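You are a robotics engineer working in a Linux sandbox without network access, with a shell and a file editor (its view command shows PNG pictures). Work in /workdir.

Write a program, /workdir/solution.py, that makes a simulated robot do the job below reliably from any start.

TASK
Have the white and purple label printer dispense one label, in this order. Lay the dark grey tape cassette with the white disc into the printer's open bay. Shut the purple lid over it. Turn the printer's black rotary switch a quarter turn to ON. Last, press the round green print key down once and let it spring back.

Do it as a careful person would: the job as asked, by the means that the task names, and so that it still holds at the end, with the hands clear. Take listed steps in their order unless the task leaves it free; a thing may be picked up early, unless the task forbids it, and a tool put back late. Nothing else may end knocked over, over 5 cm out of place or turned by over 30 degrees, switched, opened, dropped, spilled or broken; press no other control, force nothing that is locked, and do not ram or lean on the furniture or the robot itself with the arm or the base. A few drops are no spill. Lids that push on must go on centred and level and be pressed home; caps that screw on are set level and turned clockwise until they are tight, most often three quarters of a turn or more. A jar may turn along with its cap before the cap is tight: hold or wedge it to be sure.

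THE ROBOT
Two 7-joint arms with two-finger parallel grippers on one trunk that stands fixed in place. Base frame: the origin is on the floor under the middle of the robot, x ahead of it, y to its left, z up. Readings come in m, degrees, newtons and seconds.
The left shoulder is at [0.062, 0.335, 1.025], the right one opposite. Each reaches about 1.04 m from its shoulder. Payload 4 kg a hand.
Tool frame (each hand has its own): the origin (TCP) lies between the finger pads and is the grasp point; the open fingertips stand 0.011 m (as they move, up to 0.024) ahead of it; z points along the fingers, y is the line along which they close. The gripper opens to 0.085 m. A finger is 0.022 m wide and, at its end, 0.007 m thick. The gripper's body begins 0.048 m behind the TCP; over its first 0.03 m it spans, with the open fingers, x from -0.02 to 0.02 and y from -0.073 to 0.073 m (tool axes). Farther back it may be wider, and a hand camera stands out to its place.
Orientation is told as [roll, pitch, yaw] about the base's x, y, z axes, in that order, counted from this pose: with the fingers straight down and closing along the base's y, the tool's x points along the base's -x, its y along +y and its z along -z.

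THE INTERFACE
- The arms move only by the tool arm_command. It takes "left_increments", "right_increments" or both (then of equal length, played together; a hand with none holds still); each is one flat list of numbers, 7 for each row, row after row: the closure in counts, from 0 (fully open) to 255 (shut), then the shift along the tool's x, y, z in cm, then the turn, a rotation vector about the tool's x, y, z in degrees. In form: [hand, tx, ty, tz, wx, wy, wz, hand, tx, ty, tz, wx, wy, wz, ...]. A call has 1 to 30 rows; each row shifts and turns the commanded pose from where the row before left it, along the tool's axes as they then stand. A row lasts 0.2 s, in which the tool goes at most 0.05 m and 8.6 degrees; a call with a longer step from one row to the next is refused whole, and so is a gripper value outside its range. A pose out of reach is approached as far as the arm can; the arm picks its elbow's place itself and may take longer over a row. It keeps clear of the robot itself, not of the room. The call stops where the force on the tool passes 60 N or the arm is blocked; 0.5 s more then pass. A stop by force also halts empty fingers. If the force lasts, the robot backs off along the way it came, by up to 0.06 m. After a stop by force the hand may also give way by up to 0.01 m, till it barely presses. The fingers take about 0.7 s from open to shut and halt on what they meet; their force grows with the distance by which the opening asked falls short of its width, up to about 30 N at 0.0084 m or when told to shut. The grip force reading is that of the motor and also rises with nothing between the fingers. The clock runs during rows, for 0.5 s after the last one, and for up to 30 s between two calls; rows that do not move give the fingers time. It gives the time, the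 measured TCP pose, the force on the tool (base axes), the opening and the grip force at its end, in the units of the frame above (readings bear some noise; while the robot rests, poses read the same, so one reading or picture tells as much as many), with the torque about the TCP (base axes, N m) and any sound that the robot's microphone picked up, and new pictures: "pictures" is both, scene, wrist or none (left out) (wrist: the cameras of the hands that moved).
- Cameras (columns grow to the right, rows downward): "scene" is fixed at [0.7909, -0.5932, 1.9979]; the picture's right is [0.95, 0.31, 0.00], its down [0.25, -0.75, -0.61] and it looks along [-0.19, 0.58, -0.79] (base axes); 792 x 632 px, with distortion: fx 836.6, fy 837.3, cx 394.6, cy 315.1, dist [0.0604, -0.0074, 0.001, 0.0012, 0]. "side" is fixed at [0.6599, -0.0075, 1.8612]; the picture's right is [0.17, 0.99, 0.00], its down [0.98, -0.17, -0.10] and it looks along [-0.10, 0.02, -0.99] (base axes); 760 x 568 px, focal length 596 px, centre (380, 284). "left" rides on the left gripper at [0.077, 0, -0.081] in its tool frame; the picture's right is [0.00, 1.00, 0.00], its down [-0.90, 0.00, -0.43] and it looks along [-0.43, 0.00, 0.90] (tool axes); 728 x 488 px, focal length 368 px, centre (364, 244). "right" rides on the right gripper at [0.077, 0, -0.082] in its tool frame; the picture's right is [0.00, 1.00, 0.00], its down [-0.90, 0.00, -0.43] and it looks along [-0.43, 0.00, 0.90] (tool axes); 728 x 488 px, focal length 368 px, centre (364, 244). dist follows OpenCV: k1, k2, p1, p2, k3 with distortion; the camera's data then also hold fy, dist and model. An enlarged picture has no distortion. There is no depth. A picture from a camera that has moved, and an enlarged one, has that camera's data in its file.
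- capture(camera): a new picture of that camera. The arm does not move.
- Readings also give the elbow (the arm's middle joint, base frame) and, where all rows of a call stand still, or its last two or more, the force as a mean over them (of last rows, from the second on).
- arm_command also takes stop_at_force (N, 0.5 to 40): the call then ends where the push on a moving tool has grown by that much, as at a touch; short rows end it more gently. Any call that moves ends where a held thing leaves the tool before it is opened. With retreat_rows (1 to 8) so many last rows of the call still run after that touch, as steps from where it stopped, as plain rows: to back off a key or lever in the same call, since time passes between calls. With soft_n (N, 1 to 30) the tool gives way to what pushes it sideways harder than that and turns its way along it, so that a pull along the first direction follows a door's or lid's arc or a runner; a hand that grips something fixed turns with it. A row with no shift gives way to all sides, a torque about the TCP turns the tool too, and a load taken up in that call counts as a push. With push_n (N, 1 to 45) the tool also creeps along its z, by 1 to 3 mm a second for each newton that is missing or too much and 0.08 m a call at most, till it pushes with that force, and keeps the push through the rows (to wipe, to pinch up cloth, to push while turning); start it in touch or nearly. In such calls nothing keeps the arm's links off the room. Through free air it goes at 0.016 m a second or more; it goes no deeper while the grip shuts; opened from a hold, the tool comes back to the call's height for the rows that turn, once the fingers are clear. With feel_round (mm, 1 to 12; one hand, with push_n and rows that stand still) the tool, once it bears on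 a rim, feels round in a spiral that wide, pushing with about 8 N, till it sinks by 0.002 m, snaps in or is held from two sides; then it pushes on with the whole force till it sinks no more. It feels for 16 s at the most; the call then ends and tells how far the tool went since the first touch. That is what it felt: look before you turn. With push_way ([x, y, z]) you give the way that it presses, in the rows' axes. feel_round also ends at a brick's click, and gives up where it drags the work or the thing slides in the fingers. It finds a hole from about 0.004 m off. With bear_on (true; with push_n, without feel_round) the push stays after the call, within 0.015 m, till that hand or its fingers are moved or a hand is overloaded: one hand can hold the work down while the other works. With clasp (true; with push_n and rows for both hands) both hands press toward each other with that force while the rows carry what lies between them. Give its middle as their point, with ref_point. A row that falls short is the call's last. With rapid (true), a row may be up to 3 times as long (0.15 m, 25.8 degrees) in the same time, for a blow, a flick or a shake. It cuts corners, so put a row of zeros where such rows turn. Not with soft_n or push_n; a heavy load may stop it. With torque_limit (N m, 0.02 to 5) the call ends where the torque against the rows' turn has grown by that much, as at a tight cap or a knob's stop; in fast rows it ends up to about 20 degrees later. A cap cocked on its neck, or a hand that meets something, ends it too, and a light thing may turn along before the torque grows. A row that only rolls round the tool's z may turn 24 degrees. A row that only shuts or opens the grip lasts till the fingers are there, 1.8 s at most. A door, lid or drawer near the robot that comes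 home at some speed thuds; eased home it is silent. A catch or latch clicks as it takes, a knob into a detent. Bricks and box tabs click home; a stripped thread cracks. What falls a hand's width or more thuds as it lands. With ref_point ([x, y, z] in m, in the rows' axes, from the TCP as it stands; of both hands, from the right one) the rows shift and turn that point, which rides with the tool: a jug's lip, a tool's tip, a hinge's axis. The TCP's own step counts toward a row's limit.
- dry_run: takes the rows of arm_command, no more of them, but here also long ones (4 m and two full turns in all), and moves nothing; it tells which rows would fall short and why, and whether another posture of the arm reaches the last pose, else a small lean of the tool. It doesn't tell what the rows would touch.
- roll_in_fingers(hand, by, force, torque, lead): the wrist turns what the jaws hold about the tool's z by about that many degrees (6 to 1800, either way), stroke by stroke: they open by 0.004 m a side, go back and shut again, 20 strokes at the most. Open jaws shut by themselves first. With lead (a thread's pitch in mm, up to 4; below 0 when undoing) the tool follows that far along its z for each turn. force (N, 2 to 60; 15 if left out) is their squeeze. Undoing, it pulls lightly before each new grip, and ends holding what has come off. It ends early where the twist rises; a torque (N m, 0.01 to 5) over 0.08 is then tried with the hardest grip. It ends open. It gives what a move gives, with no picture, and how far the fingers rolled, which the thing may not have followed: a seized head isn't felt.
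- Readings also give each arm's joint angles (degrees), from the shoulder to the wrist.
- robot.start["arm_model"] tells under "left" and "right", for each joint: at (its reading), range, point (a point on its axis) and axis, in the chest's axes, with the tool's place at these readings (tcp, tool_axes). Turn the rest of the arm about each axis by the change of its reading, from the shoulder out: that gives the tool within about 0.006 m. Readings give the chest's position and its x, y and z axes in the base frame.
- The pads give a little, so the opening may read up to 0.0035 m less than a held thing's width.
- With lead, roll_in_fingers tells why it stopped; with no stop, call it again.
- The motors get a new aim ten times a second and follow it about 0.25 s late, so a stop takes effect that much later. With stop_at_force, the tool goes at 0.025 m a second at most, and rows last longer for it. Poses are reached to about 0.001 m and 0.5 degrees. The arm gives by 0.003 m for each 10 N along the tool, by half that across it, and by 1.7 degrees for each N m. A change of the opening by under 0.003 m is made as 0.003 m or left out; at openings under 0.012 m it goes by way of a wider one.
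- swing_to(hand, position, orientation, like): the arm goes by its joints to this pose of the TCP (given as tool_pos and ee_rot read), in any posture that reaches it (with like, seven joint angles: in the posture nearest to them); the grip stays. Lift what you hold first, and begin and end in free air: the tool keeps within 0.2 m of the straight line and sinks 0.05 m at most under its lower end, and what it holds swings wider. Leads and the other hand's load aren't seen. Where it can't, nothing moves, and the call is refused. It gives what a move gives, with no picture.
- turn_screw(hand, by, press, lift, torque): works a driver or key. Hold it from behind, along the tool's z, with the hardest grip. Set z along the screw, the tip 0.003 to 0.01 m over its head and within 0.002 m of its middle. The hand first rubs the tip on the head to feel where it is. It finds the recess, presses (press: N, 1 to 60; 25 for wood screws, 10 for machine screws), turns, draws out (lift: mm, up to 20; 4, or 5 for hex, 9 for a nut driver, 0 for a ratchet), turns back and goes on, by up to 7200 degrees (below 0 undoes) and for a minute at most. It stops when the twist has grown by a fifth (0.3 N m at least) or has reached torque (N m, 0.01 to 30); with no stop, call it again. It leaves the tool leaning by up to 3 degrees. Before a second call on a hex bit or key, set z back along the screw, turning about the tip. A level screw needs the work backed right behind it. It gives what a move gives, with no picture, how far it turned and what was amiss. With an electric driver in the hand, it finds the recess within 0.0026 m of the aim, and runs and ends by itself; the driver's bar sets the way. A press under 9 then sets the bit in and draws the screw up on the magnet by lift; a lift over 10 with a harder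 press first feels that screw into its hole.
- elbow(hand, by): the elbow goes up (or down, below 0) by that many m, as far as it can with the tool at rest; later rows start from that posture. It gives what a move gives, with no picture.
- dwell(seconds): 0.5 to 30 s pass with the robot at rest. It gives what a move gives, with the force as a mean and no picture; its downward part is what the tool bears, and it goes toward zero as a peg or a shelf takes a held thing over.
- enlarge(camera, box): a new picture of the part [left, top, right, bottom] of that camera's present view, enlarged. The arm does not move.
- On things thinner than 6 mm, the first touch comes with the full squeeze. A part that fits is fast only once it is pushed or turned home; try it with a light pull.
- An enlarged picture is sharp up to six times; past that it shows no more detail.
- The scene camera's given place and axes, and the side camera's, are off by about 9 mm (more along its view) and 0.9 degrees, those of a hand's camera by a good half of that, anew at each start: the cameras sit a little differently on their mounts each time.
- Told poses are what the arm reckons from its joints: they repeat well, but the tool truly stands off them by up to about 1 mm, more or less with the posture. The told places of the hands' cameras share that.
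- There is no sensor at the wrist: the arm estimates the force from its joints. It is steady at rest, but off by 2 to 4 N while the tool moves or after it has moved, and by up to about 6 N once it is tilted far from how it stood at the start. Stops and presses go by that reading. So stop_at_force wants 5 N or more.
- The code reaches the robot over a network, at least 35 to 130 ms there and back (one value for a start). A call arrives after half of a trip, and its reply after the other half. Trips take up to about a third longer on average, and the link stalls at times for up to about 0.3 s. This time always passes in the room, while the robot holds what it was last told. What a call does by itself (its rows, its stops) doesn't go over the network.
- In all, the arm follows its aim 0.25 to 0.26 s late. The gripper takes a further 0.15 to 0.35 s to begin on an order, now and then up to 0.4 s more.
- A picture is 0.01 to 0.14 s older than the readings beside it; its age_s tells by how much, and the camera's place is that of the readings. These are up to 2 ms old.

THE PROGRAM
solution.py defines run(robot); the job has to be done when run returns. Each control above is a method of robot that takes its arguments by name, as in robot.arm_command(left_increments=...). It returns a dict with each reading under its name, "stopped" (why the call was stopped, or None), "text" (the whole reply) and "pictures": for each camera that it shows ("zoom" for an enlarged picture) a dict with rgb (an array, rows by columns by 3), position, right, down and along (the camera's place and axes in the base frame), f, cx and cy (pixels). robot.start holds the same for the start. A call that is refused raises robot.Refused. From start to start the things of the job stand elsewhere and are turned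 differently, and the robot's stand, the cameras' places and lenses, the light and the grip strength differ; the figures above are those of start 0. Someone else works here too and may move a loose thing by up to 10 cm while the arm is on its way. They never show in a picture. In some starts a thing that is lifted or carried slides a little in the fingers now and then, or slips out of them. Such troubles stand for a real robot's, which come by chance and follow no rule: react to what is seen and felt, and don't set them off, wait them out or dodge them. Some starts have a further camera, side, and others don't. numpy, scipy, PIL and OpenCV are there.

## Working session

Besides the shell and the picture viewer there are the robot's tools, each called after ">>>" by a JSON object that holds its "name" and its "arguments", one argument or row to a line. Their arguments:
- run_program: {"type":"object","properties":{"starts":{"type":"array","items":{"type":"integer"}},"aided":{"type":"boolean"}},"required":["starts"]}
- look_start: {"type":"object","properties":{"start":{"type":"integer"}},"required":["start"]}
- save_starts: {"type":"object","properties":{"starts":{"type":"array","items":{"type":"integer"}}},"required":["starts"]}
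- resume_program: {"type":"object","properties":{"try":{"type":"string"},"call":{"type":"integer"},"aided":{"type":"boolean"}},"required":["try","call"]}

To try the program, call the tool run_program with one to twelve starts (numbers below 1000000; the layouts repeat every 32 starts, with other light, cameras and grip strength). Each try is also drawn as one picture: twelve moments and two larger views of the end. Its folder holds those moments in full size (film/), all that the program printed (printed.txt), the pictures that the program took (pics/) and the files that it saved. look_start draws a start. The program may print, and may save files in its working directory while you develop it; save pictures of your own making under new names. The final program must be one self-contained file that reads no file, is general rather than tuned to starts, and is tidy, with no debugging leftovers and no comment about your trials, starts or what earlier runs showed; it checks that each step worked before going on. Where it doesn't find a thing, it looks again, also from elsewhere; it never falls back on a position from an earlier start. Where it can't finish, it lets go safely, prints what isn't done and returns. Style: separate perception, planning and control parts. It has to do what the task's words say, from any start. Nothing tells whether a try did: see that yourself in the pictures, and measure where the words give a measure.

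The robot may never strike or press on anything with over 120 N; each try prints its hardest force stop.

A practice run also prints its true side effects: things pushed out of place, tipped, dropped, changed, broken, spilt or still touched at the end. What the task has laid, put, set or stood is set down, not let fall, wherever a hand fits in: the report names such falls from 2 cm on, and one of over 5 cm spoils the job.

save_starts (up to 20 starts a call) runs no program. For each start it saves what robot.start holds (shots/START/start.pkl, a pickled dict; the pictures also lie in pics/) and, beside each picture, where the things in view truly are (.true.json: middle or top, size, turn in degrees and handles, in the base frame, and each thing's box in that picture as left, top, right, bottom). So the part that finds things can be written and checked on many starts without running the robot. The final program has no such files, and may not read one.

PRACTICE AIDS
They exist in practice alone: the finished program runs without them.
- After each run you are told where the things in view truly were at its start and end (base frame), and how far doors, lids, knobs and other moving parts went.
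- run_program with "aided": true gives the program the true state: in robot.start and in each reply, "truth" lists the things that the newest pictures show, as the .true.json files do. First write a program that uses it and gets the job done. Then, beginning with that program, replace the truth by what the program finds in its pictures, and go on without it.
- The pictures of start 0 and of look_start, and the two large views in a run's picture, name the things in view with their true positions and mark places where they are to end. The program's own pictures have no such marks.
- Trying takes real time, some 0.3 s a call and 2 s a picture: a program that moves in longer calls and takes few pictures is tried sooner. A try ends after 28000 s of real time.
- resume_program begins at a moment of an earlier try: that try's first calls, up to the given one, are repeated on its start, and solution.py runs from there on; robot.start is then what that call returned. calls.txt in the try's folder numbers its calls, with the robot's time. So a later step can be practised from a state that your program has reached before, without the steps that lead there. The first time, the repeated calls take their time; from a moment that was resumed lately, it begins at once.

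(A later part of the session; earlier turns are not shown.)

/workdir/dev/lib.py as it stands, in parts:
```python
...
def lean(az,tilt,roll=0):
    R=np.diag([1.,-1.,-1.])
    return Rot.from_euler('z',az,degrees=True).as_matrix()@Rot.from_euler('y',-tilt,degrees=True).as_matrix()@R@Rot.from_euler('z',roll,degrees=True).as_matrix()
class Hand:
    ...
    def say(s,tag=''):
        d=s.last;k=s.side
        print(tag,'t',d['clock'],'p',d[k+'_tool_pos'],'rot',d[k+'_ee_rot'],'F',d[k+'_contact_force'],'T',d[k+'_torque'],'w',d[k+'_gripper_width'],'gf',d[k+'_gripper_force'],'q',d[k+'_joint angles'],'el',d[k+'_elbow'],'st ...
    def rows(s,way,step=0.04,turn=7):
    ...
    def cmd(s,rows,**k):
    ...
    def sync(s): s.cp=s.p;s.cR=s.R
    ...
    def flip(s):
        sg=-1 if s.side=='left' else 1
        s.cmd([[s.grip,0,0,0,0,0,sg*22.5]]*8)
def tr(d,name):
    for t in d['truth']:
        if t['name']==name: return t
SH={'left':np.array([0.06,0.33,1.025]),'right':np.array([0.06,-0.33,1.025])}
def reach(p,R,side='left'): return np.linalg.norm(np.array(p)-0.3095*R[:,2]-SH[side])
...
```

View /workdir/v/m1.png

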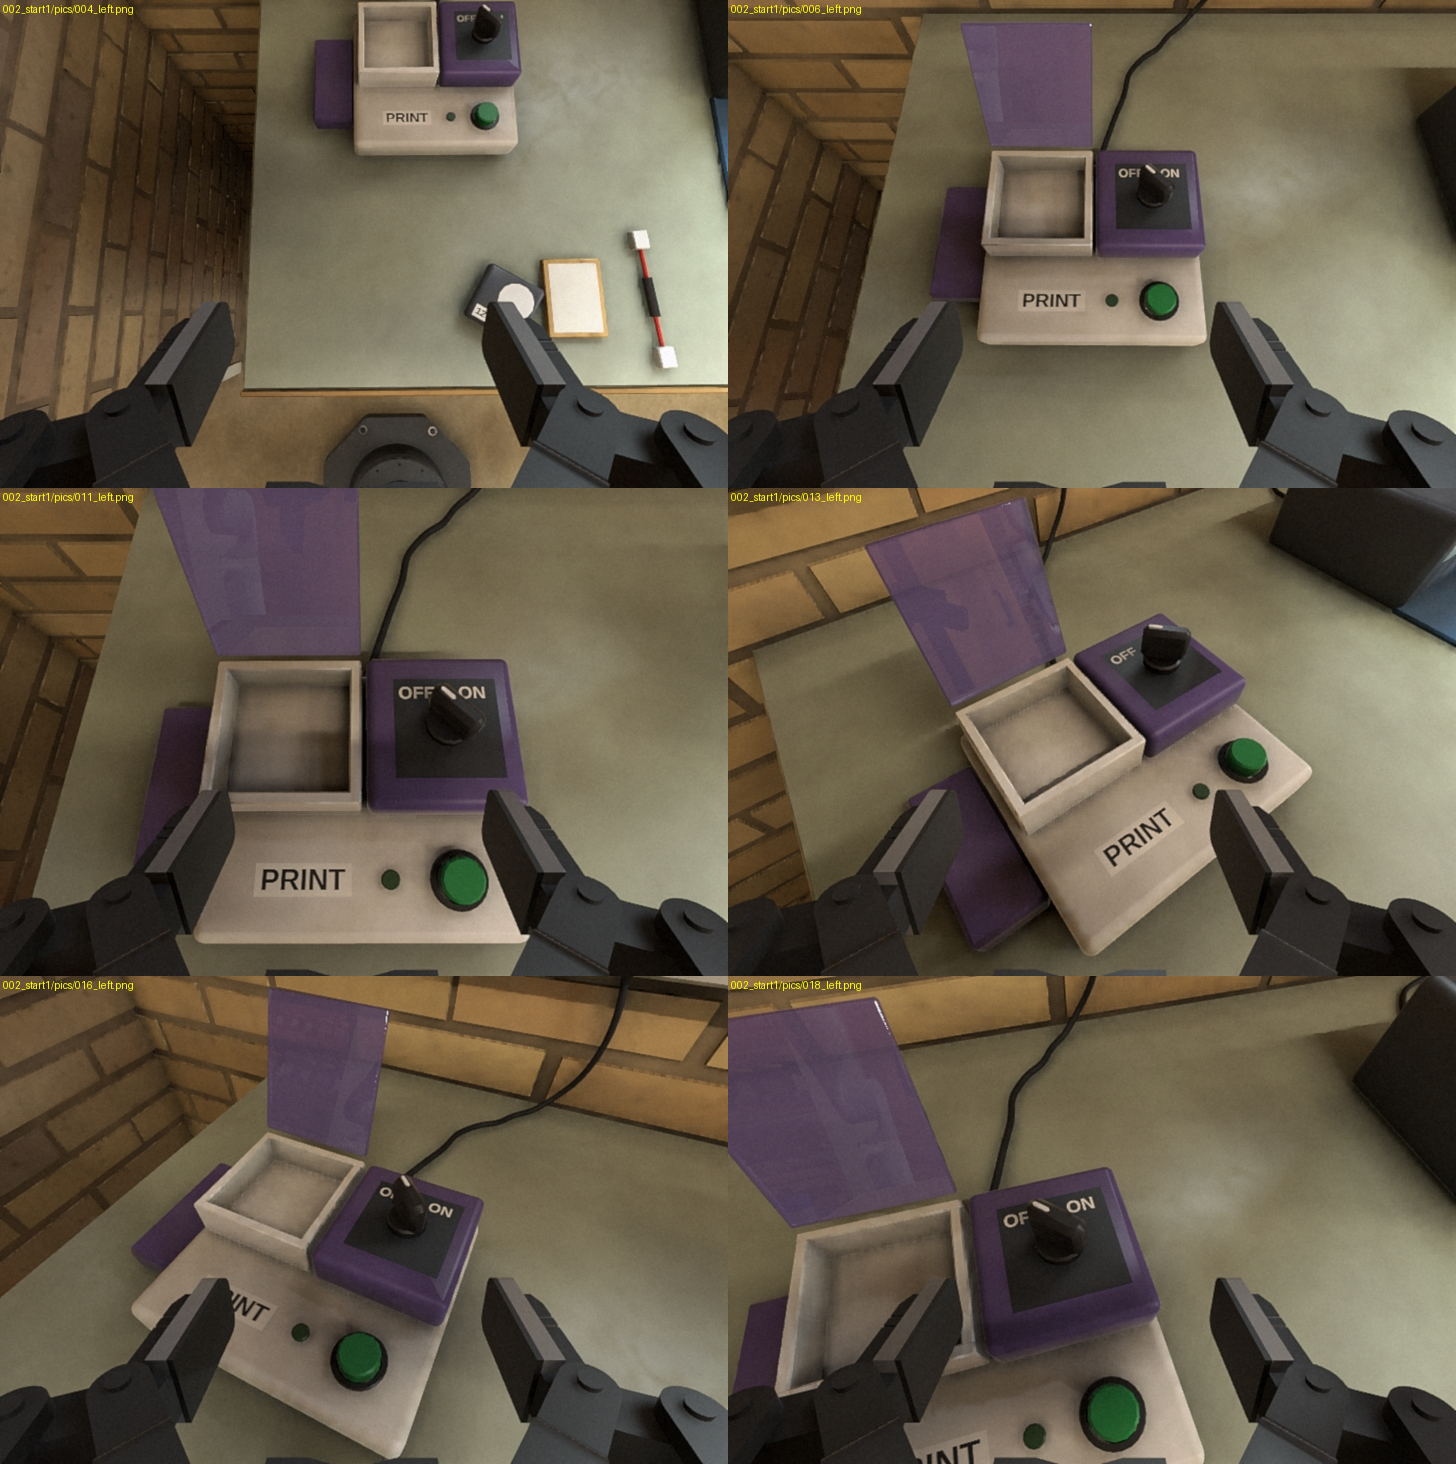

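```bash
cd /workdir && cut -c1-330 runs/004_start1/printed.txt | head -40; echo ......; cut -c1-260 runs/005_start1/printed.txt | head -40; grep -h "commanded pose" runs/*/printed.txt | sort | uniq -c | sort -rn | head -5 | cut -c1-600
```

```text
az -30.0 tilt 32
high t 6.3 p [0.5632, -0.047, 1.0609] rot [-0.1, 32.0, 149.6] F [1.3, -0.8, -1.9] T [0.16, -0.12, 0.22] w 0.0853 gf 0.1 q [36.9, 23.2, -3.2, 83.2, 9.1, 42.4, -14.1] el [0.195, 0.2348, 1.4119] stop None []
pre t 7.6 p [0.5656, -0.0462, 0.9509] rot [-0.1, 32.1, 150.0] F [1.3, -1.2, -1.9] T [0.16, 0.18, 0.25] w 0.0853 gf 0.1 q [38.9, 29.6, -0.1, 94.8, 12.0, 24.3, -18.6] el [0.225, 0.204, 1.3911] stop None []
{'name': 'tape cassette', 'centre': [0.565, -0.046, 0.888], 'size': [0.062, 0.062, 0.016], 'yaw': -120.0, 'tilt': 0, 'foot_top_z': [0.88, 0.896]}
at t 9.7 p [0.5645, -0.0453, 0.9107] rot [-0.1, 32.1, 150.0] F [2.3, -2.0, -1.0] T [0.23, 0.28, 0.33] w 0.0853 gf 0.1 q [40.1, 32.8, 1.7, 98.0, 12.9, 17.9, -20.1] el [0.2379, 0.1871, 1.379] stop None []
closed t 11.5 p [0.5643, -0.0463, 0.9112] rot [-0.1, 32.1, 150.0] F [1.7, -2.2, -2.5] T [0.27, 0.12, 0.35] w 0.062 gf 36.0 q [40.3, 32.8, 1.8, 98.0, 12.9, 17.9, -20.2] el [0.237, 0.1869, 1.378] stop None []
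held t 12.5 p [0.5655, -0.0452, 0.9409] rot [0.2, 31.7, 150.2] F [2.2, -1.1, -2.1] T [0.11, 0.1, 0.29] w 0.062 gf 35.2 q [38.2, 30.5, -0.6, 95.2, 11.8, 23.4, -18.2] el [0.2309, 0.202, 1.388] stop None []
{'name': 'tape cassette', 'centre': [0.566, -0.046, 0.918], 'size': [0.062, 0.062, 0.016], 'yaw': -120.0, 'tilt': 1, 'foot_top_z': [0.909, 0.926]}
over t 17.7 p [0.8304, 0.0602, 0.9758] rot [-0.1, 31.8, 179.7] F [0.5, -0.4, -1.6] T [0.14, -0.04, 0.2] w 0.062 gf 35.6 q [26.2, 56.3, 8.1, 37.2, 6.3, 57.5, -25.2] el [0.377, 0.1801, 1.257] stop None []
    tape cassette None [0.831, 0.061, 0.953] 0 -91.0
    label printer cassette bay None None None -90.0
    label printer lid 110.0 [0.887, 0.06, 0.984] None None
    label printer switch 0.0 [0.83, -0.025, 0.953] None None
    label printer print key -0.0 [0.755, -0.03, 0.921] None None
    label printer None [0.8, 0.043, 0.91] 0 -90.0
    label printer cord None [1.017, -0.051, 0.907] None None
down t 19.7 p [0.8298, 0.06, 0.9617] rot [0.1, 32.2, -179.8] F [-0.3, -0.4, 0.9] T [0.19, -0.14, 0.28] w 0.062 gf 35.7 q [26.6, 56.3, 8.5, 40.2, 6.6, 54.3, -26.3] el [0.376, 0.1779, 1.258] stop None []
    tape cassette None [0.831, 0.06, 0.938] 0 -90.0
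    label printer cassette bay None None None -90.0
    label printer lid 110.0 [0.887, 0.06, 0.984] None None
    label printer switch 0.0 [0.83, -0.025, 0.953] None None
    label printer print key -0.0 [0.755, -0.03, 0.921] None None
    label printer None [0.8, 0.043, 0.91] 0 -90.0
    label printer cord None [1.017, -0.051, 0.907] None None
open t 22.2 p [0.8297, 0.0603, 0.9595] rot [0.0, 32.1, -179.8] F [1.0, -0.8, -2.0] T [0.15, -0.13, 0.23] w 0.0707 gf 0.1 q [26.6, 56.3, 8.6, 40.4, 6.6, 54.0, -26.4] el [0.3761, 0.1781, 1.257] stop None []
placed t 24.6 p [0.8098, 0.0595, 1.0123] rot [0.0, 32.0, -179.8] F [1.0, -1.6, -2.1] T [0.38, -0.01, 0.4] w 0.0853 gf 0.0 q [27.4, 51.8, 8.5, 40.1, 6.7, 59.0, -26.0] el [0.3571, 0.1822, 1.284] stop None []
    tape cassette None [0.83, 0.06, 0.938] 1 -90.0
    label printer cassette bay None None None -90.0
    label printer lid 110.0 [0.887, 0.06, 0.984] None None
    label printer switch 0.0 [0.83, -0.025, 0.953] None None
    label printer print key -0.0 [0.755, -0.03, 0.921] None None
    label printer None [0.8, 0.042, 0.91] 0 -90.0
    label printer cord None [1.017, -0.051, 0.907] None None
lid tilt 49
lid0 t 28.7 p [0.9048, 0.0607, 1.057] rot [0.5, 49.1, -179.6] F [1.1, -0.9, -2.7] T [0.21, -0.23, 0.45] w 0.0 gf 29.0 q [26.7, 56.9, 12.6, 32.4, 10.3, 45.9, -28.5] el [0.378, 0.1759, 1.253] stop None []
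    tape cassette None [0.83, 0.06, 0.938] 1 -90.0
    label printer cassette bay None None None -90.0
    label printer lid 110.0 [0.887, 0.06, 0.984] None None
    label printer switch 0.0 [0.83, -0.025, 0.953] None None
    label printer print key -0.0 [0.755, -0.03, 0.921] None None
......
touch t 29.7 p [0.8267, 0.0604, 0.9663] rot [0.0, 32.2, -179.9] F [1.5, 0.1, 3.4] T [-0.06, 0.18, 0.22] w 0.0 gf 26.0 q [26.7, 55.5, 8.6, 40.9, 6.6, 54.4, -26.3] el [0.3729, 0.1792, 1.2619] stop None []
[]
      cassette [0.831, 0.06, 0.932] 8 -90.0; lid 110.0; switch 0.0; key -0.0; printer [0.8, 0.042, 0.91] 0 -90.0
deeper -0.0016 t 31.0 p [0.827, 0.0604, 0.9647] rot [0.0, 32.3, -179.9] F [0.9, -0.3, 3.2] T [0.23, 0.0, 0.2] w 0.0 gf 26.2 q [26.7, 55.5, 8.6, 41.2, 6.6, 54.0, -26.3] el [0.3729, 0.1792, 1.2619] stop None []
[]
deeper -0.0041 t 32.1 p [0.8271, 0.0606, 0.9622] rot [0.0, 32.3, -179.9] F [-0.1, 0.7, 3.7] T [0.1, -0.02, 0.13] w 0.0 gf 25.5 q [26.7, 55.7, 8.6, 41.4, 6.6, 53.6, -26.4] el [0.3729, 0.1781, 1.2608] stop None []
[]
deeper -0.0041 t 33.4 p [0.8271, 0.0606, 0.9622] rot [0.0, 32.3, -179.9] F [-1.6, 1.2, 5.9] T [0.08, 0.01, 0.11] w 0.0 gf 25.9 q [26.7, 55.6, 8.6, 41.5, 6.7, 53.5, -26.4] el [0.373, 0.1782, 1.2621] stop None []
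[]
deeper -0.0041 t 34.5 p [0.827, 0.0606, 0.9622] rot [0.1, 32.4, -179.9] F [-2.2, 1.4, 7.5] T [0.11, 0.02, 0.11] w 0.0 gf 26.2 q [26.8, 55.5, 8.6, 41.7, 6.7, 53.3, -26.5] el [0.373, 0.1782, 1.2621] stop None []
[]
      cassette [0.831, 0.06, 0.928] 0 -90.0; lid 110.0; switch 0.0; key -0.0; printer [0.8, 0.042, 0.91] 0 -90.0
deeper -0.0041 t 35.8 p [0.827, 0.0606, 0.9622] rot [0.1, 32.6, -179.8] F [-3.2, 1.8, 10.0] T [0.13, 0.01, 0.13] w 0.0 gf 25.7 q [26.8, 55.4, 8.7, 42.1, 6.7, 52.9, -26.5] el [0.3719, 0.178, 1.2629] stop None []
[]
deeper -0.0041 t 37.0 p [0.8269, 0.0606, 0.9622] rot [0.2, 32.7, -179.8] F [-4.0, 2.0, 11.7] T [0.14, 0.05, 0.15] w 0.0 gf 25.7 q [26.8, 55.4, 8.7, 42.3, 6.7, 52.7, -26.6] el [0.3719, 0.178, 1.2629] stop None []
[]
deeper -0.0042 t 38.2 p [0.8269, 0.0606, 0.9621] rot [0.2, 32.8, -179.8] F [-5.2, 2.5, 14.3] T [0.15, 0.08, 0.14] w 0.0 gf 26.0 q [26.9, 55.2, 8.8, 42.6, 6.8, 52.3, -26.7] el [0.3708, 0.1778, 1.264] stop None []
[]
deeper -0.0042 t 39.4 p [0.8272, 0.0604, 0.9621] rot [0.3, 33.0, -179.8] F [-4.9, 2.1, 15.7] T [0.09, 0.16, 0.21] w 0.0 gf 26.2 q [26.9, 55.2, 8.8, 42.9, 6.8, 52.0, -26.7] el [0.3708, 0.1778, 1.264] stop None []
[]
      cassette [0.831, 0.06, 0.928] 0 -90.0; lid 110.0; switch 0.0; key -0.0; printer [0.8, 0.042, 0.91] 0 -90.0
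deeper -0.0042 t 40.7 p [0.8271, 0.0604, 0.9621] rot [0.3, 33.2, -179.7] F [-4.7, 2.2, 17.8] T [0.1, 0.15, 0.19] w 0.0 gf 26.1 q [27.0, 55.0, 8.8, 43.4, 6.9, 51.4, -26.9] el [0.3699, 0.1779, 1.2651] stop None []
[]
deeper -0.0042 t 41.9 p [0.8271, 0.0604, 0.9621] rot [0.4, 33.3, -179.7] F [-5.5, 2.6, 19.5] T [0.1, 0.17, 0.17] w 0.0 gf 25.7 q [27.0, 54.9, 8.9, 43.6, 6.9, 51.2, -26.9] el [0.37, 0.1779, 1.2661] stop None []
[]
deeper -0.0043 t 43.1 p [0.827, 0.0605, 0.962] rot [0.4, 33.4, -179.7] F [-6.8, 3.1, 22.3] T [0.13, 0.18, 0.17] w 0.0 gf 25.8 q [27.0, 54.8, 8.9, 43.9, 6.9, 50.8, -27.0] el [0.369, 0.178, 1.266] stop None []
[]
deeper -0.0043 t 44.3 p [0.827, 0.0605, 0.962] rot [0.5, 33.5, -179.7] F [-7.7, 3.4, 24.1] T [0.14, 0.18, 0.19] w 0.0 gf 26.1 q [27.1, 54.8, 8.9, 44.1, 7.0, 50.6, -27.0] el [0.3689, 0.1779, 1.2669] stop None []
[]
      cassette [0.831, 0.06, 0.928] 0 -90.0; lid 110.0; switch 0.0; key -0.0; printer [0.8, 0.042, 0.91] 0 -90.0
pressed t 45.4 p [0.8072, 0.0588, 0.9948] rot [-0.6, 30.4, 179.7] F [1.1, 0.0, -3.5] T [0.13, -0.04, 0.14] w 0.0 gf 29.0 q [27.3, 53.0, 8.3, 39.9, 6.5, 59.6, -25.7] el [0.362, 0.1801, 1.2769] stop None []
      cassette [0.827, 0.06, 0.928] 0 -90.0; lid 110.0; switch 0.0; key -0.0; printer [0.8, 0.042, 0.91] 0 -90.0
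      cassette [0.827, 0.06, 0.928] 0 -90.0; lid 110.0; switch 0.0; key -0.0; printer [0.8, 0.042, 0.91] 0 -90.0
      1 top [-0.0005 -0.0006  0.029 ] stopped in row 6 (left hand): the force on the tool changed by as much as was asked; the commanded pose now lies on the row's line, as far along as the tool got
      1 plate [-0.0204 -0.0001  0.0174] stopped in row 9 (left hand): the force on the tool changed by as much as was asked; the commanded pose now lies on the row's line, as far along as the tool got
      1 block [-0.0312  0.0004  0.    ] stopped in row 14 (left hand): the force on the tool changed by as much as was asked; the commanded pose now lies on the row's line, as far along as the tool got
      1   touch t 77.6 p [0.6, 0.1195, 0.9047] rot [0.0, 45.2, 179.8] F [0.9, -1.8, -2.2] T [0.24, -0.04, 0.48] w 0.0 gf 28.8 q [65.5, 36.9, 46.6, 118.0, 22.0, -5.8, -57.2] el [0.1732, 0.1002, 1.358] stop stopped in row 8 (left hand): the force on the tool changed by as much as was asked; the commanded pose now lies on the row's line, as far along as the tool got []
      1   touch t 71.0 p [0.5998, 0.1195, 0.9051] rot [0.0, 45.2, 179.9] F [1.7, -2.7, -1.4] T [0.29, -0.13, 0.63] w 0.0127 gf 0.0 q [65.6, 36.9, 46.7, 118.0, 22.3, -5.8, -57.6] el [0.1731, 0.0999, 1.3579] stop stopped in row 8 (left hand): the force on the tool changed by as much as was asked; the commanded pose now lies on the row's line, as far along as the tool got []
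```

```bash
cd /workdir && cut -c1-300 runs/007_start1/printed.txt | grep -v '^\[\]' | head -50; python3 - <<'E'
import pickle
d=pickle.load(open('shots/1/start.pkl','rb'))
print(d['arm_model']['left']); print({k:v for k,v in d['pictures']['scene'].items() if k!='rgb'}); print({k:v for k,v in d['pictures']['left'].items() if k!='rgb'}); print(list(d))
E
```

```text
above t 100.9 p [0.8224, -0.0292, 1.0086] rot [-0.1, 55.1, -164.9] F [-0.4, -0.9, -2.5] T [0.32, -0.4, 0.35] w 0.0452 gf 0.1 q [49.0, 60.5, 31.8, 41.9, 21.4, 48.5, -65.7] el [0.306, 0.056, 1.2291] stop None []
      cassette [0.828, 0.059, 0.928] 0 -90.0; lid -0.0; switch 0.0; key -0.0; printer [0.801, 0.042, 0.91] 0 -90.0
at t 103.7 p [0.8224, -0.0275, 0.9743] rot [0.5, 54.7, -164.8] F [0.3, -1.0, -2.3] T [0.27, -0.19, 0.52] w 0.0452 gf 0.1 q [49.7, 61.7, 32.5, 46.2, 21.9, 43.7, -68.5] el [0.305, 0.0499, 1.221] stop None []
      cassette [0.828, 0.059, 0.928] 0 -90.0; lid -0.0; switch 0.0; key -0.0; printer [0.801, 0.042, 0.91] 0 -90.0
gripped t 105.4 p [0.822, -0.0278, 0.9749] rot [0.3, 54.7, -165.1] F [-0.2, -1.5, -1.5] T [0.4, -0.51, 0.44] w 0.01 gf 35.8 q [49.7, 61.6, 32.5, 46.1, 21.9, 43.8, -68.3] el [0.3049, 0.05, 1.2217] stop None []
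      cassette [0.828, 0.059, 0.928] 0 -90.0; lid -0.0; switch 30.2; key -0.0; printer [0.801, 0.042, 0.91] 0 -90.0
      cassette [0.828, 0.059, 0.928] 0 -90.0; lid -0.0; switch 30.1; key -0.0; printer [0.801, 0.042, 0.91] 0 -90.0
az 10 t 106.4 p [0.8219, -0.0272, 0.975] rot [0.2, 54.9, -170.1] F [-0.7, -2.6, -2.3] T [0.36, -0.11, 0.64] w 0.01 gf 35.8 q [49.6, 58.8, 31.5, 52.8, 23.1, 36.0, -65.8] el [0.299, 0.0591, 1.2398] stop None []
      cassette [0.829, 0.059, 0.928] 0 -90.0; lid -0.0; switch 34.8; key -0.0; printer [0.802, 0.042, 0.91] 0 -90.0
az 5 t 107.2 p [0.8217, -0.0265, 0.9748] rot [0.0, 55.0, -175.3] F [1.8, -1.6, -2.4] T [0.52, 0.08, 0.49] w 0.01 gf 35.5 q [48.7, 56.2, 29.9, 58.4, 24.2, 28.7, -62.5] el [0.297, 0.07, 1.2559] stop None []
      cassette [0.829, 0.059, 0.928] 0 -90.0; lid -0.0; switch 39.9; key -0.0; printer [0.802, 0.042, 0.91] 0 -90.0
az 0 t 108.0 p [0.8218, -0.0257, 0.9749] rot [0.2, 55.0, 179.8] F [0.6, -3.2, -1.5] T [0.39, 0.04, 0.75] w 0.01 gf 35.5 q [46.8, 53.9, 27.3, 62.7, 25.1, 22.4, -58.5] el [0.2981, 0.0851, 1.2709] stop None []
      cassette [0.829, 0.059, 0.928] 0 -90.0; lid -0.0; switch 44.8; key -0.0; printer [0.802, 0.042, 0.91] 0 -90.0
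az -5 t 108.8 p [0.8219, -0.0249, 0.975] rot [0.4, 55.0, 175.0] F [2.2, -2.8, -1.3] T [0.33, -0.29, 0.6] w 0.01 gf 36.4 q [43.8, 51.8, 23.5, 66.1, 26.1, 16.8, -53.7] el [0.304, 0.1038, 1.283] stop None []
      cassette [0.829, 0.059, 0.928] 0 -91.0; lid -0.0; switch 49.7; key -0.0; printer [0.802, 0.042, 0.91] 0 -91.0
az -10 t 109.6 p [0.8221, -0.0244, 0.9751] rot [0.2, 54.9, 170.0] F [1.0, -2.8, -1.7] T [0.36, -0.37, 0.53] w 0.01 gf 35.9 q [39.9, 50.1, 18.5, 68.4, 27.2, 12.7, -48.4] el [0.3121, 0.126, 1.2929] stop None []
      cassette [0.829, 0.059, 0.928] 0 -91.0; lid -0.0; switch 54.5; key -0.0; printer [0.802, 0.041, 0.91] 0 -91.0
 t 109.6 p [0.8221, -0.0244, 0.9751] rot [0.2, 54.9, 170.0] F [1.0, -2.8, -1.7] T [0.36, -0.37, 0.53] w 0.01 gf 35.9 q [39.9, 50.1, 18.5, 68.4, 27.2, 12.7, -48.4] el [0.3121, 0.126, 1.2929] stop None []
      cassette [0.829, 0.059, 0.928] 0 -91.0; lid -0.0; switch 54.5; key -0.0; printer [0.802, 0.041, 0.91] 0 -91.0
      cassette [0.829, 0.059, 0.928] 0 -91.0; lid -0.0; switch 54.5; key -0.0; printer [0.802, 0.041, 0.91] 0 -91.0
az -15 t 110.6 p [0.8221, -0.0236, 0.9748] rot [0.4, 54.9, 164.9] F [0.8, -2.8, -1.8] T [0.27, -0.26, 0.63] w 0.01 gf 36.0 q [34.2, 48.6, 11.0, 70.3, 28.9, 9.1, -42.1] el [0.325, 0.156, 1.3019] stop None []
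      cassette [0.829, 0.059, 0.928] 0 -91.0; lid -0.0; switch 59.6; key -0.0; printer [0.802, 0.042, 0.91] 0 -91.0
az -20 t 111.4 p [0.8226, -0.0228, 0.975] rot [0.1, 55.0, 159.9] F [1.5, -3.0, -2.4] T [0.01, -0.51, 0.7] w 0.01 gf 35.5 q [28.0, 48.1, 2.6, 71.0, 30.9, 7.2, -35.8] el [0.3391, 0.188, 1.306] stop None []
      cassette [0.829, 0.059, 0.928] 0 -91.0; lid -0.0; switch 64.5; key -0.0; printer [0.802, 0.042, 0.91] 0 -91.0
az -25 t 112.2 p [0.8227, -0.0221, 0.9751] rot [0.3, 55.0, 155.1] F [0.6, -3.7, -0.3] T [0.46, 0.02, 0.47] w 0.01 gf 36.3 q [20.4, 48.4, -8.0, 71.0, 33.4, 6.8, -28.8] el [0.3561, 0.226, 1.305] stop None []
      cassette [0.829, 0.059, 0.928] 0 -91.0; lid -0.0; switch 69.4; key -0.0; printer [0.802, 0.042, 0.91] 0 -91.0
az -30 t 113.0 p [0.8231, -0.0213, 0.9754] rot [0.2, 54.9, 149.8] F [1.9, -4.8, 0.2] T [0.45, -0.21, 0.64] w 0.01 gf 36.2 q [12.2, 50.2, -20.3, 70.1, 36.1, 8.3, -20.5] el [0.3759, 0.2679, 1.296] stop None []
      cassette [0.829, 0.059, 0.928] 0 -91.0; lid -0.0; switch 74.6; key -0.0; printer [0.802, 0.042, 0.91] 0 -91.0
 t 113.0 p [0.8231, -0.0213, 0.9754] rot [0.2, 54.9, 149.8] F [1.9, -4.8, 0.2] T [0.45, -0.21, 0.64] w 0.01 gf 36.2 q [12.2, 50.2, -20.3, 70.1, 36.1, 8.3, -20.5] el [0.3759, 0.2679, 1.296] stop None []
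      cassette [0.829, 0.059, 0.928] 0 -91.0; lid -0.0; switch 74.6; key -0.0; printer [0.802, 0.042, 0.91] 0 -91.0
      cassette [0.829, 0.059, 0.928] 0 -91.0; lid -0.0; switch 74.6; key -0.0; printer [0.802, 0.042, 0.91] 0 -91.0
az -35 t 114.0 p [0.8233, -0.0208, 0.9755] rot [0.2, 54.8, 144.9] F [2.2, -4.8, 1.0] T [0.51, 0.08, 0.34] w 0.01 gf 36.2 q [5.1, 53.0, -31.9, 68.6, 38.1, 11.0, -11.9] el [0.393, 0.3061, 1.281] stop None []
      cassette [0.829, 0.059, 0.928] 0 -91.0; lid -0.0; switch 79.4; key -0.0; printer [0.802, 0.042, 0.91] 0 -91.0
az -40 t 114.8 p [0.8238, -0.0201, 0.9756] rot [0.2, 54.8, 139.9] F [2.4, -5.1, 2.0] T [0.58, 0.1, 0.42] w 0.01 gf 35.9 q [-0.8, 57.0, -43.1, 66.3, 39.4, 15.2, -2.2] el [0.41, 0.3421, 1.2579] stop None []
      cassette [0.829, 0.059, 0.928] 0 -91.0; lid -0.0; switch 84.5; key -0.0; printer [0.802, 0.041, 0.91] 0 -91.0
az -45 t 115.5 p [0.8241, -0.0198, 0.9755] rot [0.3, 54.8, 135.0] F [1.5, -4.2, 2.5] T [0.54, 0.05, 0.4] w 0.01 gf 35.9 q [-5.0, 61.4, -52.9, 63.3, 39.6, 20.5, 7.8] el [0.4251, 0.37, 1.2308] stop None []
      cassette [0.829, 0.059, 0.928] 0 -91.0; lid -0.0; switch 89.3; key -0.0; printer [0.802, 0.041, 0.91] 0 -91.0
['heard: click']
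 t 115.5 p [0.8241, -0.0198, 0.9755] rot [0.3, 54.8, 135.0] F [1.5, -4.2, 2.5] T [0.54, 0.05, 0.4] w 0.01 gf 35.9 q [-5.0, 61.4, -52.9, 63.3, 39.6, 20.5, 7.8] el [0.4251, 0.37, 1.2308] stop None []
      cassette [0.829, 0.059, 0.928] 0 -91.0; lid -0.0; switch 89.3; key -0.0; printer [0.802, 0.041, 0.91] 0 -91.0
      cassette [0.829, 0.059, 0.928] 0 -91.0; lid -0.0; switch 89.3; key -0.0; printer [0.802, 0.041, 0.91] 0 -91.0
open t 117.1 p [0.8245, -0.0185, 0.9746] rot [0.4, 54.8, 135.1] F [2.6, -4.3, -1.1] T [0.41, 0.1, 0.43] w 0.0455 gf 0.1 q [-5.1, 61.5, -52.9, 63.3, 39.6, 20.3, 7.9] el [0.425, 0.3709, 1.2299] stop None []
end t 118.1 p [0.8239, -0.0193, 1.0243] rot [0.3, 54.8, 135.0] F [2.3, -4.2, -0.1] T [0.35, 0.11, 0.31] w 0.0455 gf 0.1 q [-5.0, 58.7, -55.5, 59.7, 37.6, 26.5, 9.3] el [0.4152, 0.3691, 1.2479] stop None []
      cassette [0.829, 0.059, 0.928] 0 -91.0; lid -0.0; switch 89.3; key -0.0; printer [0.802, 0.041, 0.91] 0 -91.0
      cassette [0.829, 0.059, 0.928] 0 -91.0; lid -0.0; switch 89.3; key -0.0; printer [0.802, 0.041, 0.91] 0 -91.0
{'at': [26.25, 2.74, -5.19, 77.29, 0.26, 99.97, 148.63], 'range': [[-175.0, 175.0], [-126.0, 126.0], [-175.0, 175.0], [2.0, 145.0], [-175.0, 175.0], [-117.0, 117.0], [-175.0, 175.0]], 'point': [[0.06, 0.33, -0.1284], [0.0624, 0.3348, 0.0], [0.0742, 0.3361, 0.2101], [0.0799, 0.3262, 0.4203], [0.2518, 0.2139, 0.4565], [0.3408, 0.1594, 0.4748], [0.3407, 0.1592, 0.3074]], 'axis': [[0.0, 0.0, -1.0], [0.4423, 0.8969, 0.0], [0.0429, -0.0211, 0.9989], [0.5215, 0.8533, -0.0043], [0.8407, -0.5129, 0.1734], [0.5208, 0.8537, 0.0002], [0.0003, 0.0, -1.0]], 'slides': [False, False, False, False, False, False, False], 'tcp': [0.3408, 0.1592, 0.1653], 'tool_axes': [[-1.0, 0.0002, -0.0003], [0.0002, 1.0, 0.0], [0.0003, 0.0, -1.0]]}
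{'position': array([ 0.3867, -0.5078,  1.5741]), 'right': array([ 0.9399, -0.3416,  0.    ]), 'down': array([-0.2226, -0.6125, -0.7585]), 'along': array([ 0.2591,  0.7129, -0.6517]), 'f': 819.9, 'cx': 394.6, 'cy': 315.1, 'fy': 820.6, 'dist': array([ 0.0604, -0.0074,  0.001 ,  0.0012,  0.    ]), 'model': 'radial', 'age_s': 0.082}
{'position': array([0.2639, 0.1593, 1.2718]), 'right': array([ 1.e-03,  1.e+00, -7.e-04]), 'down': array([ 9.022e-01, -6.000e-04,  4.314e-01]), 'along': array([ 0.4314, -0.0011, -0.9022]), 'f': 368.5, 'cx': 364.0, 'cy': 244.0, 'age_s': 0.09}
['stopped', 'text', 'clock', 'left_tool_pos', 'left_ee_rot', 'left_contact_force', 'left_torque', 'left_gripper_width', 'left_gripper_force', 'left_joint angles', 'left_elbow', 'right_tool_pos', 'right_ee_rot', 'right_contact_force', 'right_torque', 'right_gripper_width', 'right_gripper_force', 'right_joint angles', 'right_elbow', 'chest position', 'chest axes', 'pictures', 'arm_model']
```

```bash
cd /workdir && cat > dev/s1.py <<'E'
def run(robot):
    bay=np.array(tr(robot.start,'label printer cassette bay')['top'])+[0,0,0.02]
    c=tr(robot.start,'tape cassette')
    rng=np.random.default_rng(int(abs(c['centre'][0])*1e4+abs(c['yaw'])))
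    Rr=Hand(robot,'right')
    v=Rr.p-SH['right'];a=np.degrees(np.arctan2(v[1],v[0]))
    if a>0:
        way=[]
        for k in np.linspace(0,-a,6)[1:]:
            Q=Rot.from_euler('z',k,degrees=True).as_matrix();way.append((SH['right']+Q@v,Q@Rr.R))
        Rr.cmd(Rr.rows(way));Rr.say('parked')
    L=Hand(robot,'left'); L.flip()
    log=[]
    def shot(tag,d):
        L.say(tag)
        p=dict(d['pictures']['left'])
        log.append(dict(tag=tag,p=L.p,R=L.R,w=d['left_gripper_width'],pic=p,truth=d['truth']))
    def look(tag,T,az,tilt,roll,d):
        while reach(T-d*lean(az,tilt)[:,2],lean(az,tilt))>0.705: d+=0.005;tilt+=0.5
        R=lean(az,tilt,roll)
        L.sync()
        L.cmd(L.rows([(T-d*R[:,2],R)]))
        L.cmd([[0,0,0,0,0,0,0]],pictures='wrist');shot(tag,L.last)
    T=bay+[-0.025,-0.04,0]
    look('over',bay+[-0.10,-0.04,-0.06]+rng.normal(0,0.01,3),0,25,0,0.30)
    T=T+rng.normal(0,0.003,3)
    for i,(az,t,r) in enumerate([(0,40,0),(-10,45,40),(-10,45,-40),(10,62,0),(-40,40,0),(-15,25,0)]):
        look(f's{i}',T,az,t,r,0.14)
    az=(c['yaw']+20+45)%90-45-20
    cas=np.array(c['centre'])
    look('c0',cas+rng.normal(0,0.004,3),-15,25,0,0.16)
    look('c1',cas,float(np.clip(az,-45,20)),35,0,0.11)
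    pickle.dump(log,open('log.pkl','wb'))
E
cat dev/lib.py dev/common.py dev/s1.py > solution.py
```

```text
(no output)
```

>>> {"name": "run_program", "arguments": {
  "starts": [0,1,2,3,4,5,6,7,8,9],
  "aided": true
}}

```text
start 0: the program ran to its end; ended at 35 s after 20 calls; force stops 0; side effects: none; picture: runs/010_start0/film.png
truly, at the start (base frame, m): tape cassette middle [0.502, 0.197, 0.888], turned -89.0 degrees; label printer cassette bay top [0.83, 0.11, 0.92], turned -90.0 degrees; label printer lid middle [0.887, 0.11, 0.984], turned to 110.0 degrees (shut 0.0, open 110.0); label printer switch middle [0.83, 0.025, 0.953], turned to 0.0 degrees (shut 0.0, open 90.0); label printer print key middle [0.755, 0.02, 0.921], slid to -0.0 (shut 0.0, open 0.005); spliced lead middle [0.57, -0.15, 0.885], turned 5.0 degrees; ceiling light switch middle [0.48, 0.517, 1.2], turned to 7.0 degrees (shut -7.0, open 7.0); painted finger plate middle [0.57, -0.07, 0.884], turned 0.0 degrees; hot-air stand nozzle middle [0.702, -0.33, 1.153], slid to 0.0 (shut 0.0, open 0.1)
truly, at the end (base frame, m): tape cassette middle [0.502, 0.197, 0.888], turned -89.0 degrees; label printer cassette bay top [0.83, 0.11, 0.92], turned -90.0 degrees; label printer lid middle [0.887, 0.11, 0.984], turned to 110.0 degrees (shut 0.0, open 110.0); label printer switch middle [0.83, 0.025, 0.953], turned to 0.0 degrees (shut 0.0, open 90.0); label printer print key middle [0.755, 0.02, 0.921], slid to -0.0 (shut 0.0, open 0.005); hot-air stand nozzle middle [0.702, -0.33, 1.153], slid to 0.0 (shut 0.0, open 0.1); painted finger plate middle [0.57, -0.07, 0.884], turned 0.0 degrees; twelve volt bulb middle [0.6, -0.5, 0.906], turned -90.0 degrees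; spliced lead middle [0.57, -0.15, 0.885], turned 5.0 degrees; ceiling light switch middle [0.48, 0.517, 1.2], turned to 7.0 degrees (shut -7.0, open 7.0); electric bench wire drawer middle [0.688, 0.01, 0.738], slid to 0.0 (shut 0.0, open 0.351); label printer middle [0.8, 0.093, 0.91], turned -90.0 degrees; six volt bulb middle [0.6, -0.55, 0.903], turned -90.0 degrees
truly, parts that move: label printer lid turns from 0 (shut) to 110 (open) degrees: 110 at the start, 110 to 110 on the way, 110 at the end; label printer switch turns from 0 (shut) to 90 (open) degrees: 0 at the start, 0 to 0 on the way, 0 at the end; label printer print key slides from 0 (shut) to 5 (open) mm: -0 at the start, -0 to -0 on the way, -0 at the end; ceiling light switch turns from -7 (shut) to 7 (open) degrees: 7 at the start, 7 to 7 on the way, 7 at the end; hot-air stand nozzle slides from 0 (shut) to 100 (open) mm: 0 at the start, 0 to 0 on the way, 0 at the end; electric bench wire drawer slides from 0 (shut) to 351 (open) mm: 0 at the start, 0 to 0 on the way, 0 at the end; crimps drawer slides from 0 (shut) to 100 (open) mm: 0 at the start, 0 to 0 on the way, 0 at the end; relays drawer slides from 0 (shut) to 100 (open) mm: -0 at the start, -0 to -0 on the way, -0 at the end
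parked t 2.6 p [0.4059, -0.3308, 1.1895] rot [0.0, 0.0, -33.3] F [-1.6, 0.5, -0.3] T [0.0, -0.18, -0.05] w 0.0853 gf 0.0 q [12.6, 4.7, 14.7, 75.3, -1.2, 100.1, 148.5] el [0.0959, -0.328, 1.4441] stop None []
over t 9.4 p [0.6044, 0.0793, 1.1376] rot [-0.3, 25.0, -179.9] F [-0.6, -1.5, 2.3] T [0.18, -0.1, 0.16] w 0.0853 gf 0.0 q [32.9, 23.8, 2.9, 64.7, 12.3, 70.3, -32.7] el [0.2061, 0.2419, 1.4099] stop None []
s0 t 11.8 p [0.7167, 0.0716, 1.0429] rot [-0.3, 39.9, 179.5] F [-1.9, -1.0, 0.7] T [0.06, -0.37, 0.11] w 0.0853 gf 0.2 q [34.3, 32.7, 8.7, 75.8, 21.5, 37.9, -41.1] el [0.2511, 0.206, 1.3779] stop None []
s1 t 14.6 p [0.7106, 0.0886, 1.0345] rot [-32.4, 32.9, 120.5] F [-1.8, 0.6, 1.5] T [0.07, -0.23, -0.01] w 0.0853 gf 0.1 q [22.2, 28.5, -4.0, 88.3, 33.7, 22.7, -1.9] el [0.2479, 0.2591, 1.3947] stop None []
s2 t 18.5 p [0.7094, 0.0895, 1.0348] rot [32.9, 32.7, -140.0] F [-0.9, 1.3, 0.1] T [-0.12, -0.23, -0.02] w 0.0853 gf 0.3 q [35.3, 28.3, 16.0, 89.3, 7.1, 19.4, -60.1] el [0.2271, 0.218, 1.394] stop None []
s3 t 21.2 p [0.6855, 0.0505, 1.001] rot [-0.1, 62.3, -170.3] F [-2.2, -0.8, -0.8] T [0.05, -0.53, 0.08] w 0.0853 gf 0.1 q [78.5, 50.9, 63.0, 97.6, 24.4, 9.1, -78.9] el [0.1338, 0.0089, 1.286] stop None []
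s4 t 26.4 p [0.7386, 0.1307, 1.0438] rot [0.3, 40.0, 140.3] F [-0.9, 2.1, 1.7] T [-0.22, -0.25, -0.17] w 0.0853 gf 0.1 q [-18.4, 43.0, -52.0, 73.0, 24.7, 39.8, 12.6] el [0.3259, 0.427, 1.3359] stop None []
s5 t 28.8 p [0.7497, 0.0868, 1.062] rot [-0.2, 25.1, 164.8] F [-1.7, 0.4, -0.8] T [-0.03, -0.34, -0.1] w 0.0853 gf 0.1 q [9.5, 46.0, -31.4, 44.6, 29.3, 69.6, -16.9] el [0.3568, 0.2871, 1.32] stop None []
c0 t 32.0 p [0.4329, 0.2124, 1.0369] rot [0.0, 25.0, 165.0] F [-0.5, 0.4, 3.3] T [0.05, -0.06, -0.08] w 0.0853 gf 0.0 q [-20.8, -3.5, -36.5, 116.6, -2.5, 41.2, 0.5] el [0.03, 0.326, 1.445] stop None []
c1 t 35.0 p [0.4386, 0.1962, 0.9785] rot [-0.2, 34.8, -179.0] F [-1.5, 0.7, 0.4] T [-0.03, -0.39, -0.12] w 0.0853 gf 0.2 q [-11.3, 4.4, -47.4, 129.6, 54.3, 28.9, -80.8] el [0.086, 0.3431, 1.445] stop None []

start 1: the program ran to its end; ended at 34 s after 20 calls; force stops 0; side effects: none; picture: runs/010_start1/film.png
truly, at the start (base frame, m): tape cassette middle [0.565, -0.046, 0.888], turned -120.0 degrees; label printer cassette bay top [0.83, 0.06, 0.92], turned -90.0 degrees; label printer lid middle [0.887, 0.06, 0.984], turned to 110.0 degrees (shut 0.0, open 110.0); label printer switch middle [0.83, -0.025, 0.953], turned to 0.0 degrees (shut 0.0, open 90.0); label printer print key middle [0.755, -0.03, 0.921], slid to -0.0 (shut 0.0, open 0.005); ceiling light switch middle [0.48, 0.467, 1.2], turned to 7.0 degrees (shut -7.0, open 7.0); painted finger plate middle [0.57, -0.12, 0.884], turned 0.0 degrees; spliced lead middle [0.57, -0.2, 0.885], turned 5.0 degrees; hot-air stand nozzle middle [0.702, -0.38, 1.153], slid to 0.0 (shut 0.0, open 0.1)
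truly, at the end (base frame, m): tape cassette middle [0.565, -0.046, 0.888], turned -120.0 degrees; label printer cassette bay top [0.83, 0.06, 0.92], turned -90.0 degrees; label printer lid middle [0.887, 0.06, 0.984], turned to 110.0 degrees (shut 0.0, open 110.0); label printer switch middle [0.83, -0.025, 0.953], turned to 0.0 degrees (shut 0.0, open 90.0); label printer print key middle [0.755, -0.03, 0.921], slid to -0.0 (shut 0.0, open 0.005); painted finger plate middle [0.57, -0.12, 0.884], turned 0.0 degrees; spliced lead middle [0.57, -0.2, 0.885], turned 5.0 degrees; hot-air stand nozzle middle [0.702, -0.38, 1.153], slid to 0.0 (shut 0.0, open 0.1); electric bench wire drawer middle [0.688, -0.04, 0.738], slid to 0.0 (shut 0.0, open 0.351); label printer middle [0.8, 0.043, 0.91], turned -90.0 degrees; twelve volt bulb middle [0.6, -0.55, 0.906], turned -90.0 degrees; six volt bulb middle [0.6, -0.6, 0.903], turned -90.0 degrees; electric bench tape drawer middle [0.688, -0.04, 0.58], slid to 0.0 (shut 0.0, open 0.351); hot-air stand dial middle [0.777, -0.416, 0.928], turned to 0.0 degrees (shut 0.0, open 120.0)
truly, parts that move: label printer lid turns from 0 (shut) to 110 (open) degrees: 110 at the start, 110 to 110 on the way, 110 at the end; label printer switch turns from 0 (shut) to 90 (open) degrees: 0 at the start, 0 to 0 on the way, 0 at the end; label printer print key slides from 0 (shut) to 5 (open) mm: -0 at the start, -0 to -0 on the way, -0 at the end; ceiling light switch turns from -7 (shut) to 7 (open) degrees: 7 at the start, 7 to 7 on the way, 7 at the end; hot-air stand nozzle slides from 0 (shut) to 100 (open) mm: 0 at the start, 0 to 0 on the way, 0 at the end; hot-air stand dial turns from 0 (shut) to 120 (open) degrees: 0 at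 the start, 0 to 0 on the way, 0 at the end; electric bench wire drawer slides from 0 (shut) to 351 (open) mm: 0 at the start, 0 to 0 on the way, 0 at the end; crimps drawer slides from 0 (shut) to 100 (open) mm: 0 at the start, 0 to 0 on the way, 0 at the end
parked t 2.6 p [0.4249, -0.3297, 1.1901] rot [0.3, 0.2, -35.7] F [0.2, 0.3, 1.2] T [0.05, -0.07, 0.06] w 0.0853 gf 0.0 q [9.9, 7.4, 12.6, 72.1, -2.0, 100.6, 146.5] el [0.116, -0.326, 1.4418] stop None []
over t 9.5 p [0.5981, 0.051, 1.1523] rot [-0.3, 24.6, -180.0] F [1.5, -0.4, -1.6] T [0.01, 0.23, 0.24] w 0.0853 gf 0.1 q [36.3, 25.8, 3.8, 58.7, 12.2, 75.1, -34.3] el [0.2109, 0.2259, 1.4042] stop None []
s0 t 12.1 p [0.714, 0.0201, 1.0423] rot [0.4, 40.2, -179.8] F [0.6, -1.6, -2.5] T [0.32, -0.1, 0.42] w 0.0853 gf 0.0 q [39.6, 35.9, 10.2, 70.3, 22.2, 41.5, -45.7] el [0.2552, 0.176, 1.3649] stop None []
s1 t 14.9 p [0.7058, 0.037, 1.0339] rot [-32.7, 33.0, 120.0] F [2.3, -2.6, -1.2] T [0.31, 0.09, 0.53] w 0.0853 gf 0.1 q [29.9, 30.8, -0.7, 84.5, 35.3, 25.7, -7.1] el [0.2489, 0.227, 1.3857] stop None []
s2 t 18.8 p [0.706, 0.0383, 1.0328] rot [32.3, 32.7, -140.4] F [2.0, -0.7, -3.1] T [0.29, -0.04, 0.38] w 0.0853 gf 0.1 q [42.2, 31.4, 19.0, 84.6, 10.3, 23.1, -67.5] el [0.2279, 0.1859, 1.3829] stop None []
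s3 t 21.5 p [0.6821, -0.0009, 1.0003] rot [-0.2, 62.3, -170.2] F [2.2, -1.8, -3.2] T [0.26, -0.25, 0.58] w 0.0853 gf 0.1 q [78.4, 51.6, 57.3, 90.1, 30.6, 18.2, -86.3] el [0.1348, 0.005, 1.2819] stop None []
s4 t 26.5 p [0.734, 0.0787, 1.0421] rot [-0.1, 39.8, 140.1] F [2.1, -2.9, -0.2] T [0.45, 0.16, 0.26] w 0.0853 gf 0.0 q [-10.3, 42.0, -47.0, 71.9, 25.0, 38.7, 7.7] el [0.3319, 0.387, 1.3412] stop None []
s5 t 28.9 p [0.7459, 0.0357, 1.0611] rot [0.2, 25.0, 164.9] F [1.0, 0.4, -1.6] T [0.08, 0.18, 0.23] w 0.0853 gf 0.0 q [16.3, 48.6, -28.1, 38.4, 28.6, 72.4, -19.1] el [0.3629, 0.2481, 1.3059] stop None []
c0 t 31.8 p [0.4938, -0.0245, 1.0426] rot [0.1, 25.0, 164.9] F [0.0, -1.9, -0.8] T [0.39, -0.04, 0.26] w 0.0853 gf 0.1 q [26.1, 22.9, -28.9, 87.0, 31.0, 55.3, -50.1] el [0.207, 0.2648, 1.4139] stop None []
c1 t 34.1 p [0.5106, -0.0143, 0.9786] rot [-0.1, 35.2, 150.2] F [0.3, -2.0, -1.8] T [0.26, 0.06, 0.36] w 0.0853 gf 0.0 q [21.9, 21.7, -25.0, 106.9, 43.7, 24.1, -48.6] el [0.205, 0.278, 1.4171] stop None []

start 2: the program ran to its end; ended at 32 s after 20 calls; force stops 0; side effects: none; picture: runs/010_start2/film.png
truly, at the start (base frame, m): tape cassette middle [0.717, 0.112, 0.888], turned -14.0 degrees; label printer cassette bay top [0.88, 0.06, 0.92], turned -90.0 degrees; label printer lid middle [0.937, 0.06, 0.984], turned to 110.0 degrees (shut 0.0, open 110.0); label printer switch middle [0.88, -0.025, 0.953], turned to 0.0 degrees (shut 0.0, open 90.0); label printer print key middle [0.805, -0.03, 0.921], slid to -0.0 (shut 0.0, open 0.005); ceiling light switch middle [0.53, 0.467, 1.2], turned to 7.0 degrees (shut -7.0, open 7.0); painted finger plate middle [0.62, -0.12, 0.884], turned 0.0 degrees; spliced lead middle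 [0.62, -0.2, 0.885], turned 5.0 degrees
truly, at the end (base frame, m): tape cassette middle [0.717, 0.112, 0.888], turned -14.0 degrees; label printer cassette bay top [0.88, 0.06, 0.92], turned -90.0 degrees; label printer lid middle [0.937, 0.06, 0.984], turned to 110.0 degrees (shut 0.0, open 110.0); label printer switch middle [0.88, -0.025, 0.953], turned to 0.0 degrees (shut 0.0, open 90.0); label printer print key middle [0.805, -0.03, 0.921], slid to -0.0 (shut 0.0, open 0.005); label printer middle [0.85, 0.043, 0.91], turned -90.0 degrees; painted finger plate middle [0.62, -0.12, 0.884], turned 0.0 degrees; electric bench wire drawer middle [0.738, -0.04, 0.738], slid to 0.0 (shut 0.0, open 0.351); hot-air stand nozzle middle [0.752, -0.38, 1.153], slid to 0.0 (shut 0.0, open 0.1); spliced lead middle [0.62, -0.2, 0.885], turned 5.0 degrees; ceiling light switch middle [0.53, 0.467, 1.2], turned to 7.0 degrees (shut -7.0, open 7.0); twelve volt bulb middle [0.65, -0.55, 0.906], turned -90.0 degrees; electric bench tape drawer middle [0.738, -0.04, 0.58], slid to 0.0 (shut 0.0, open 0.351)
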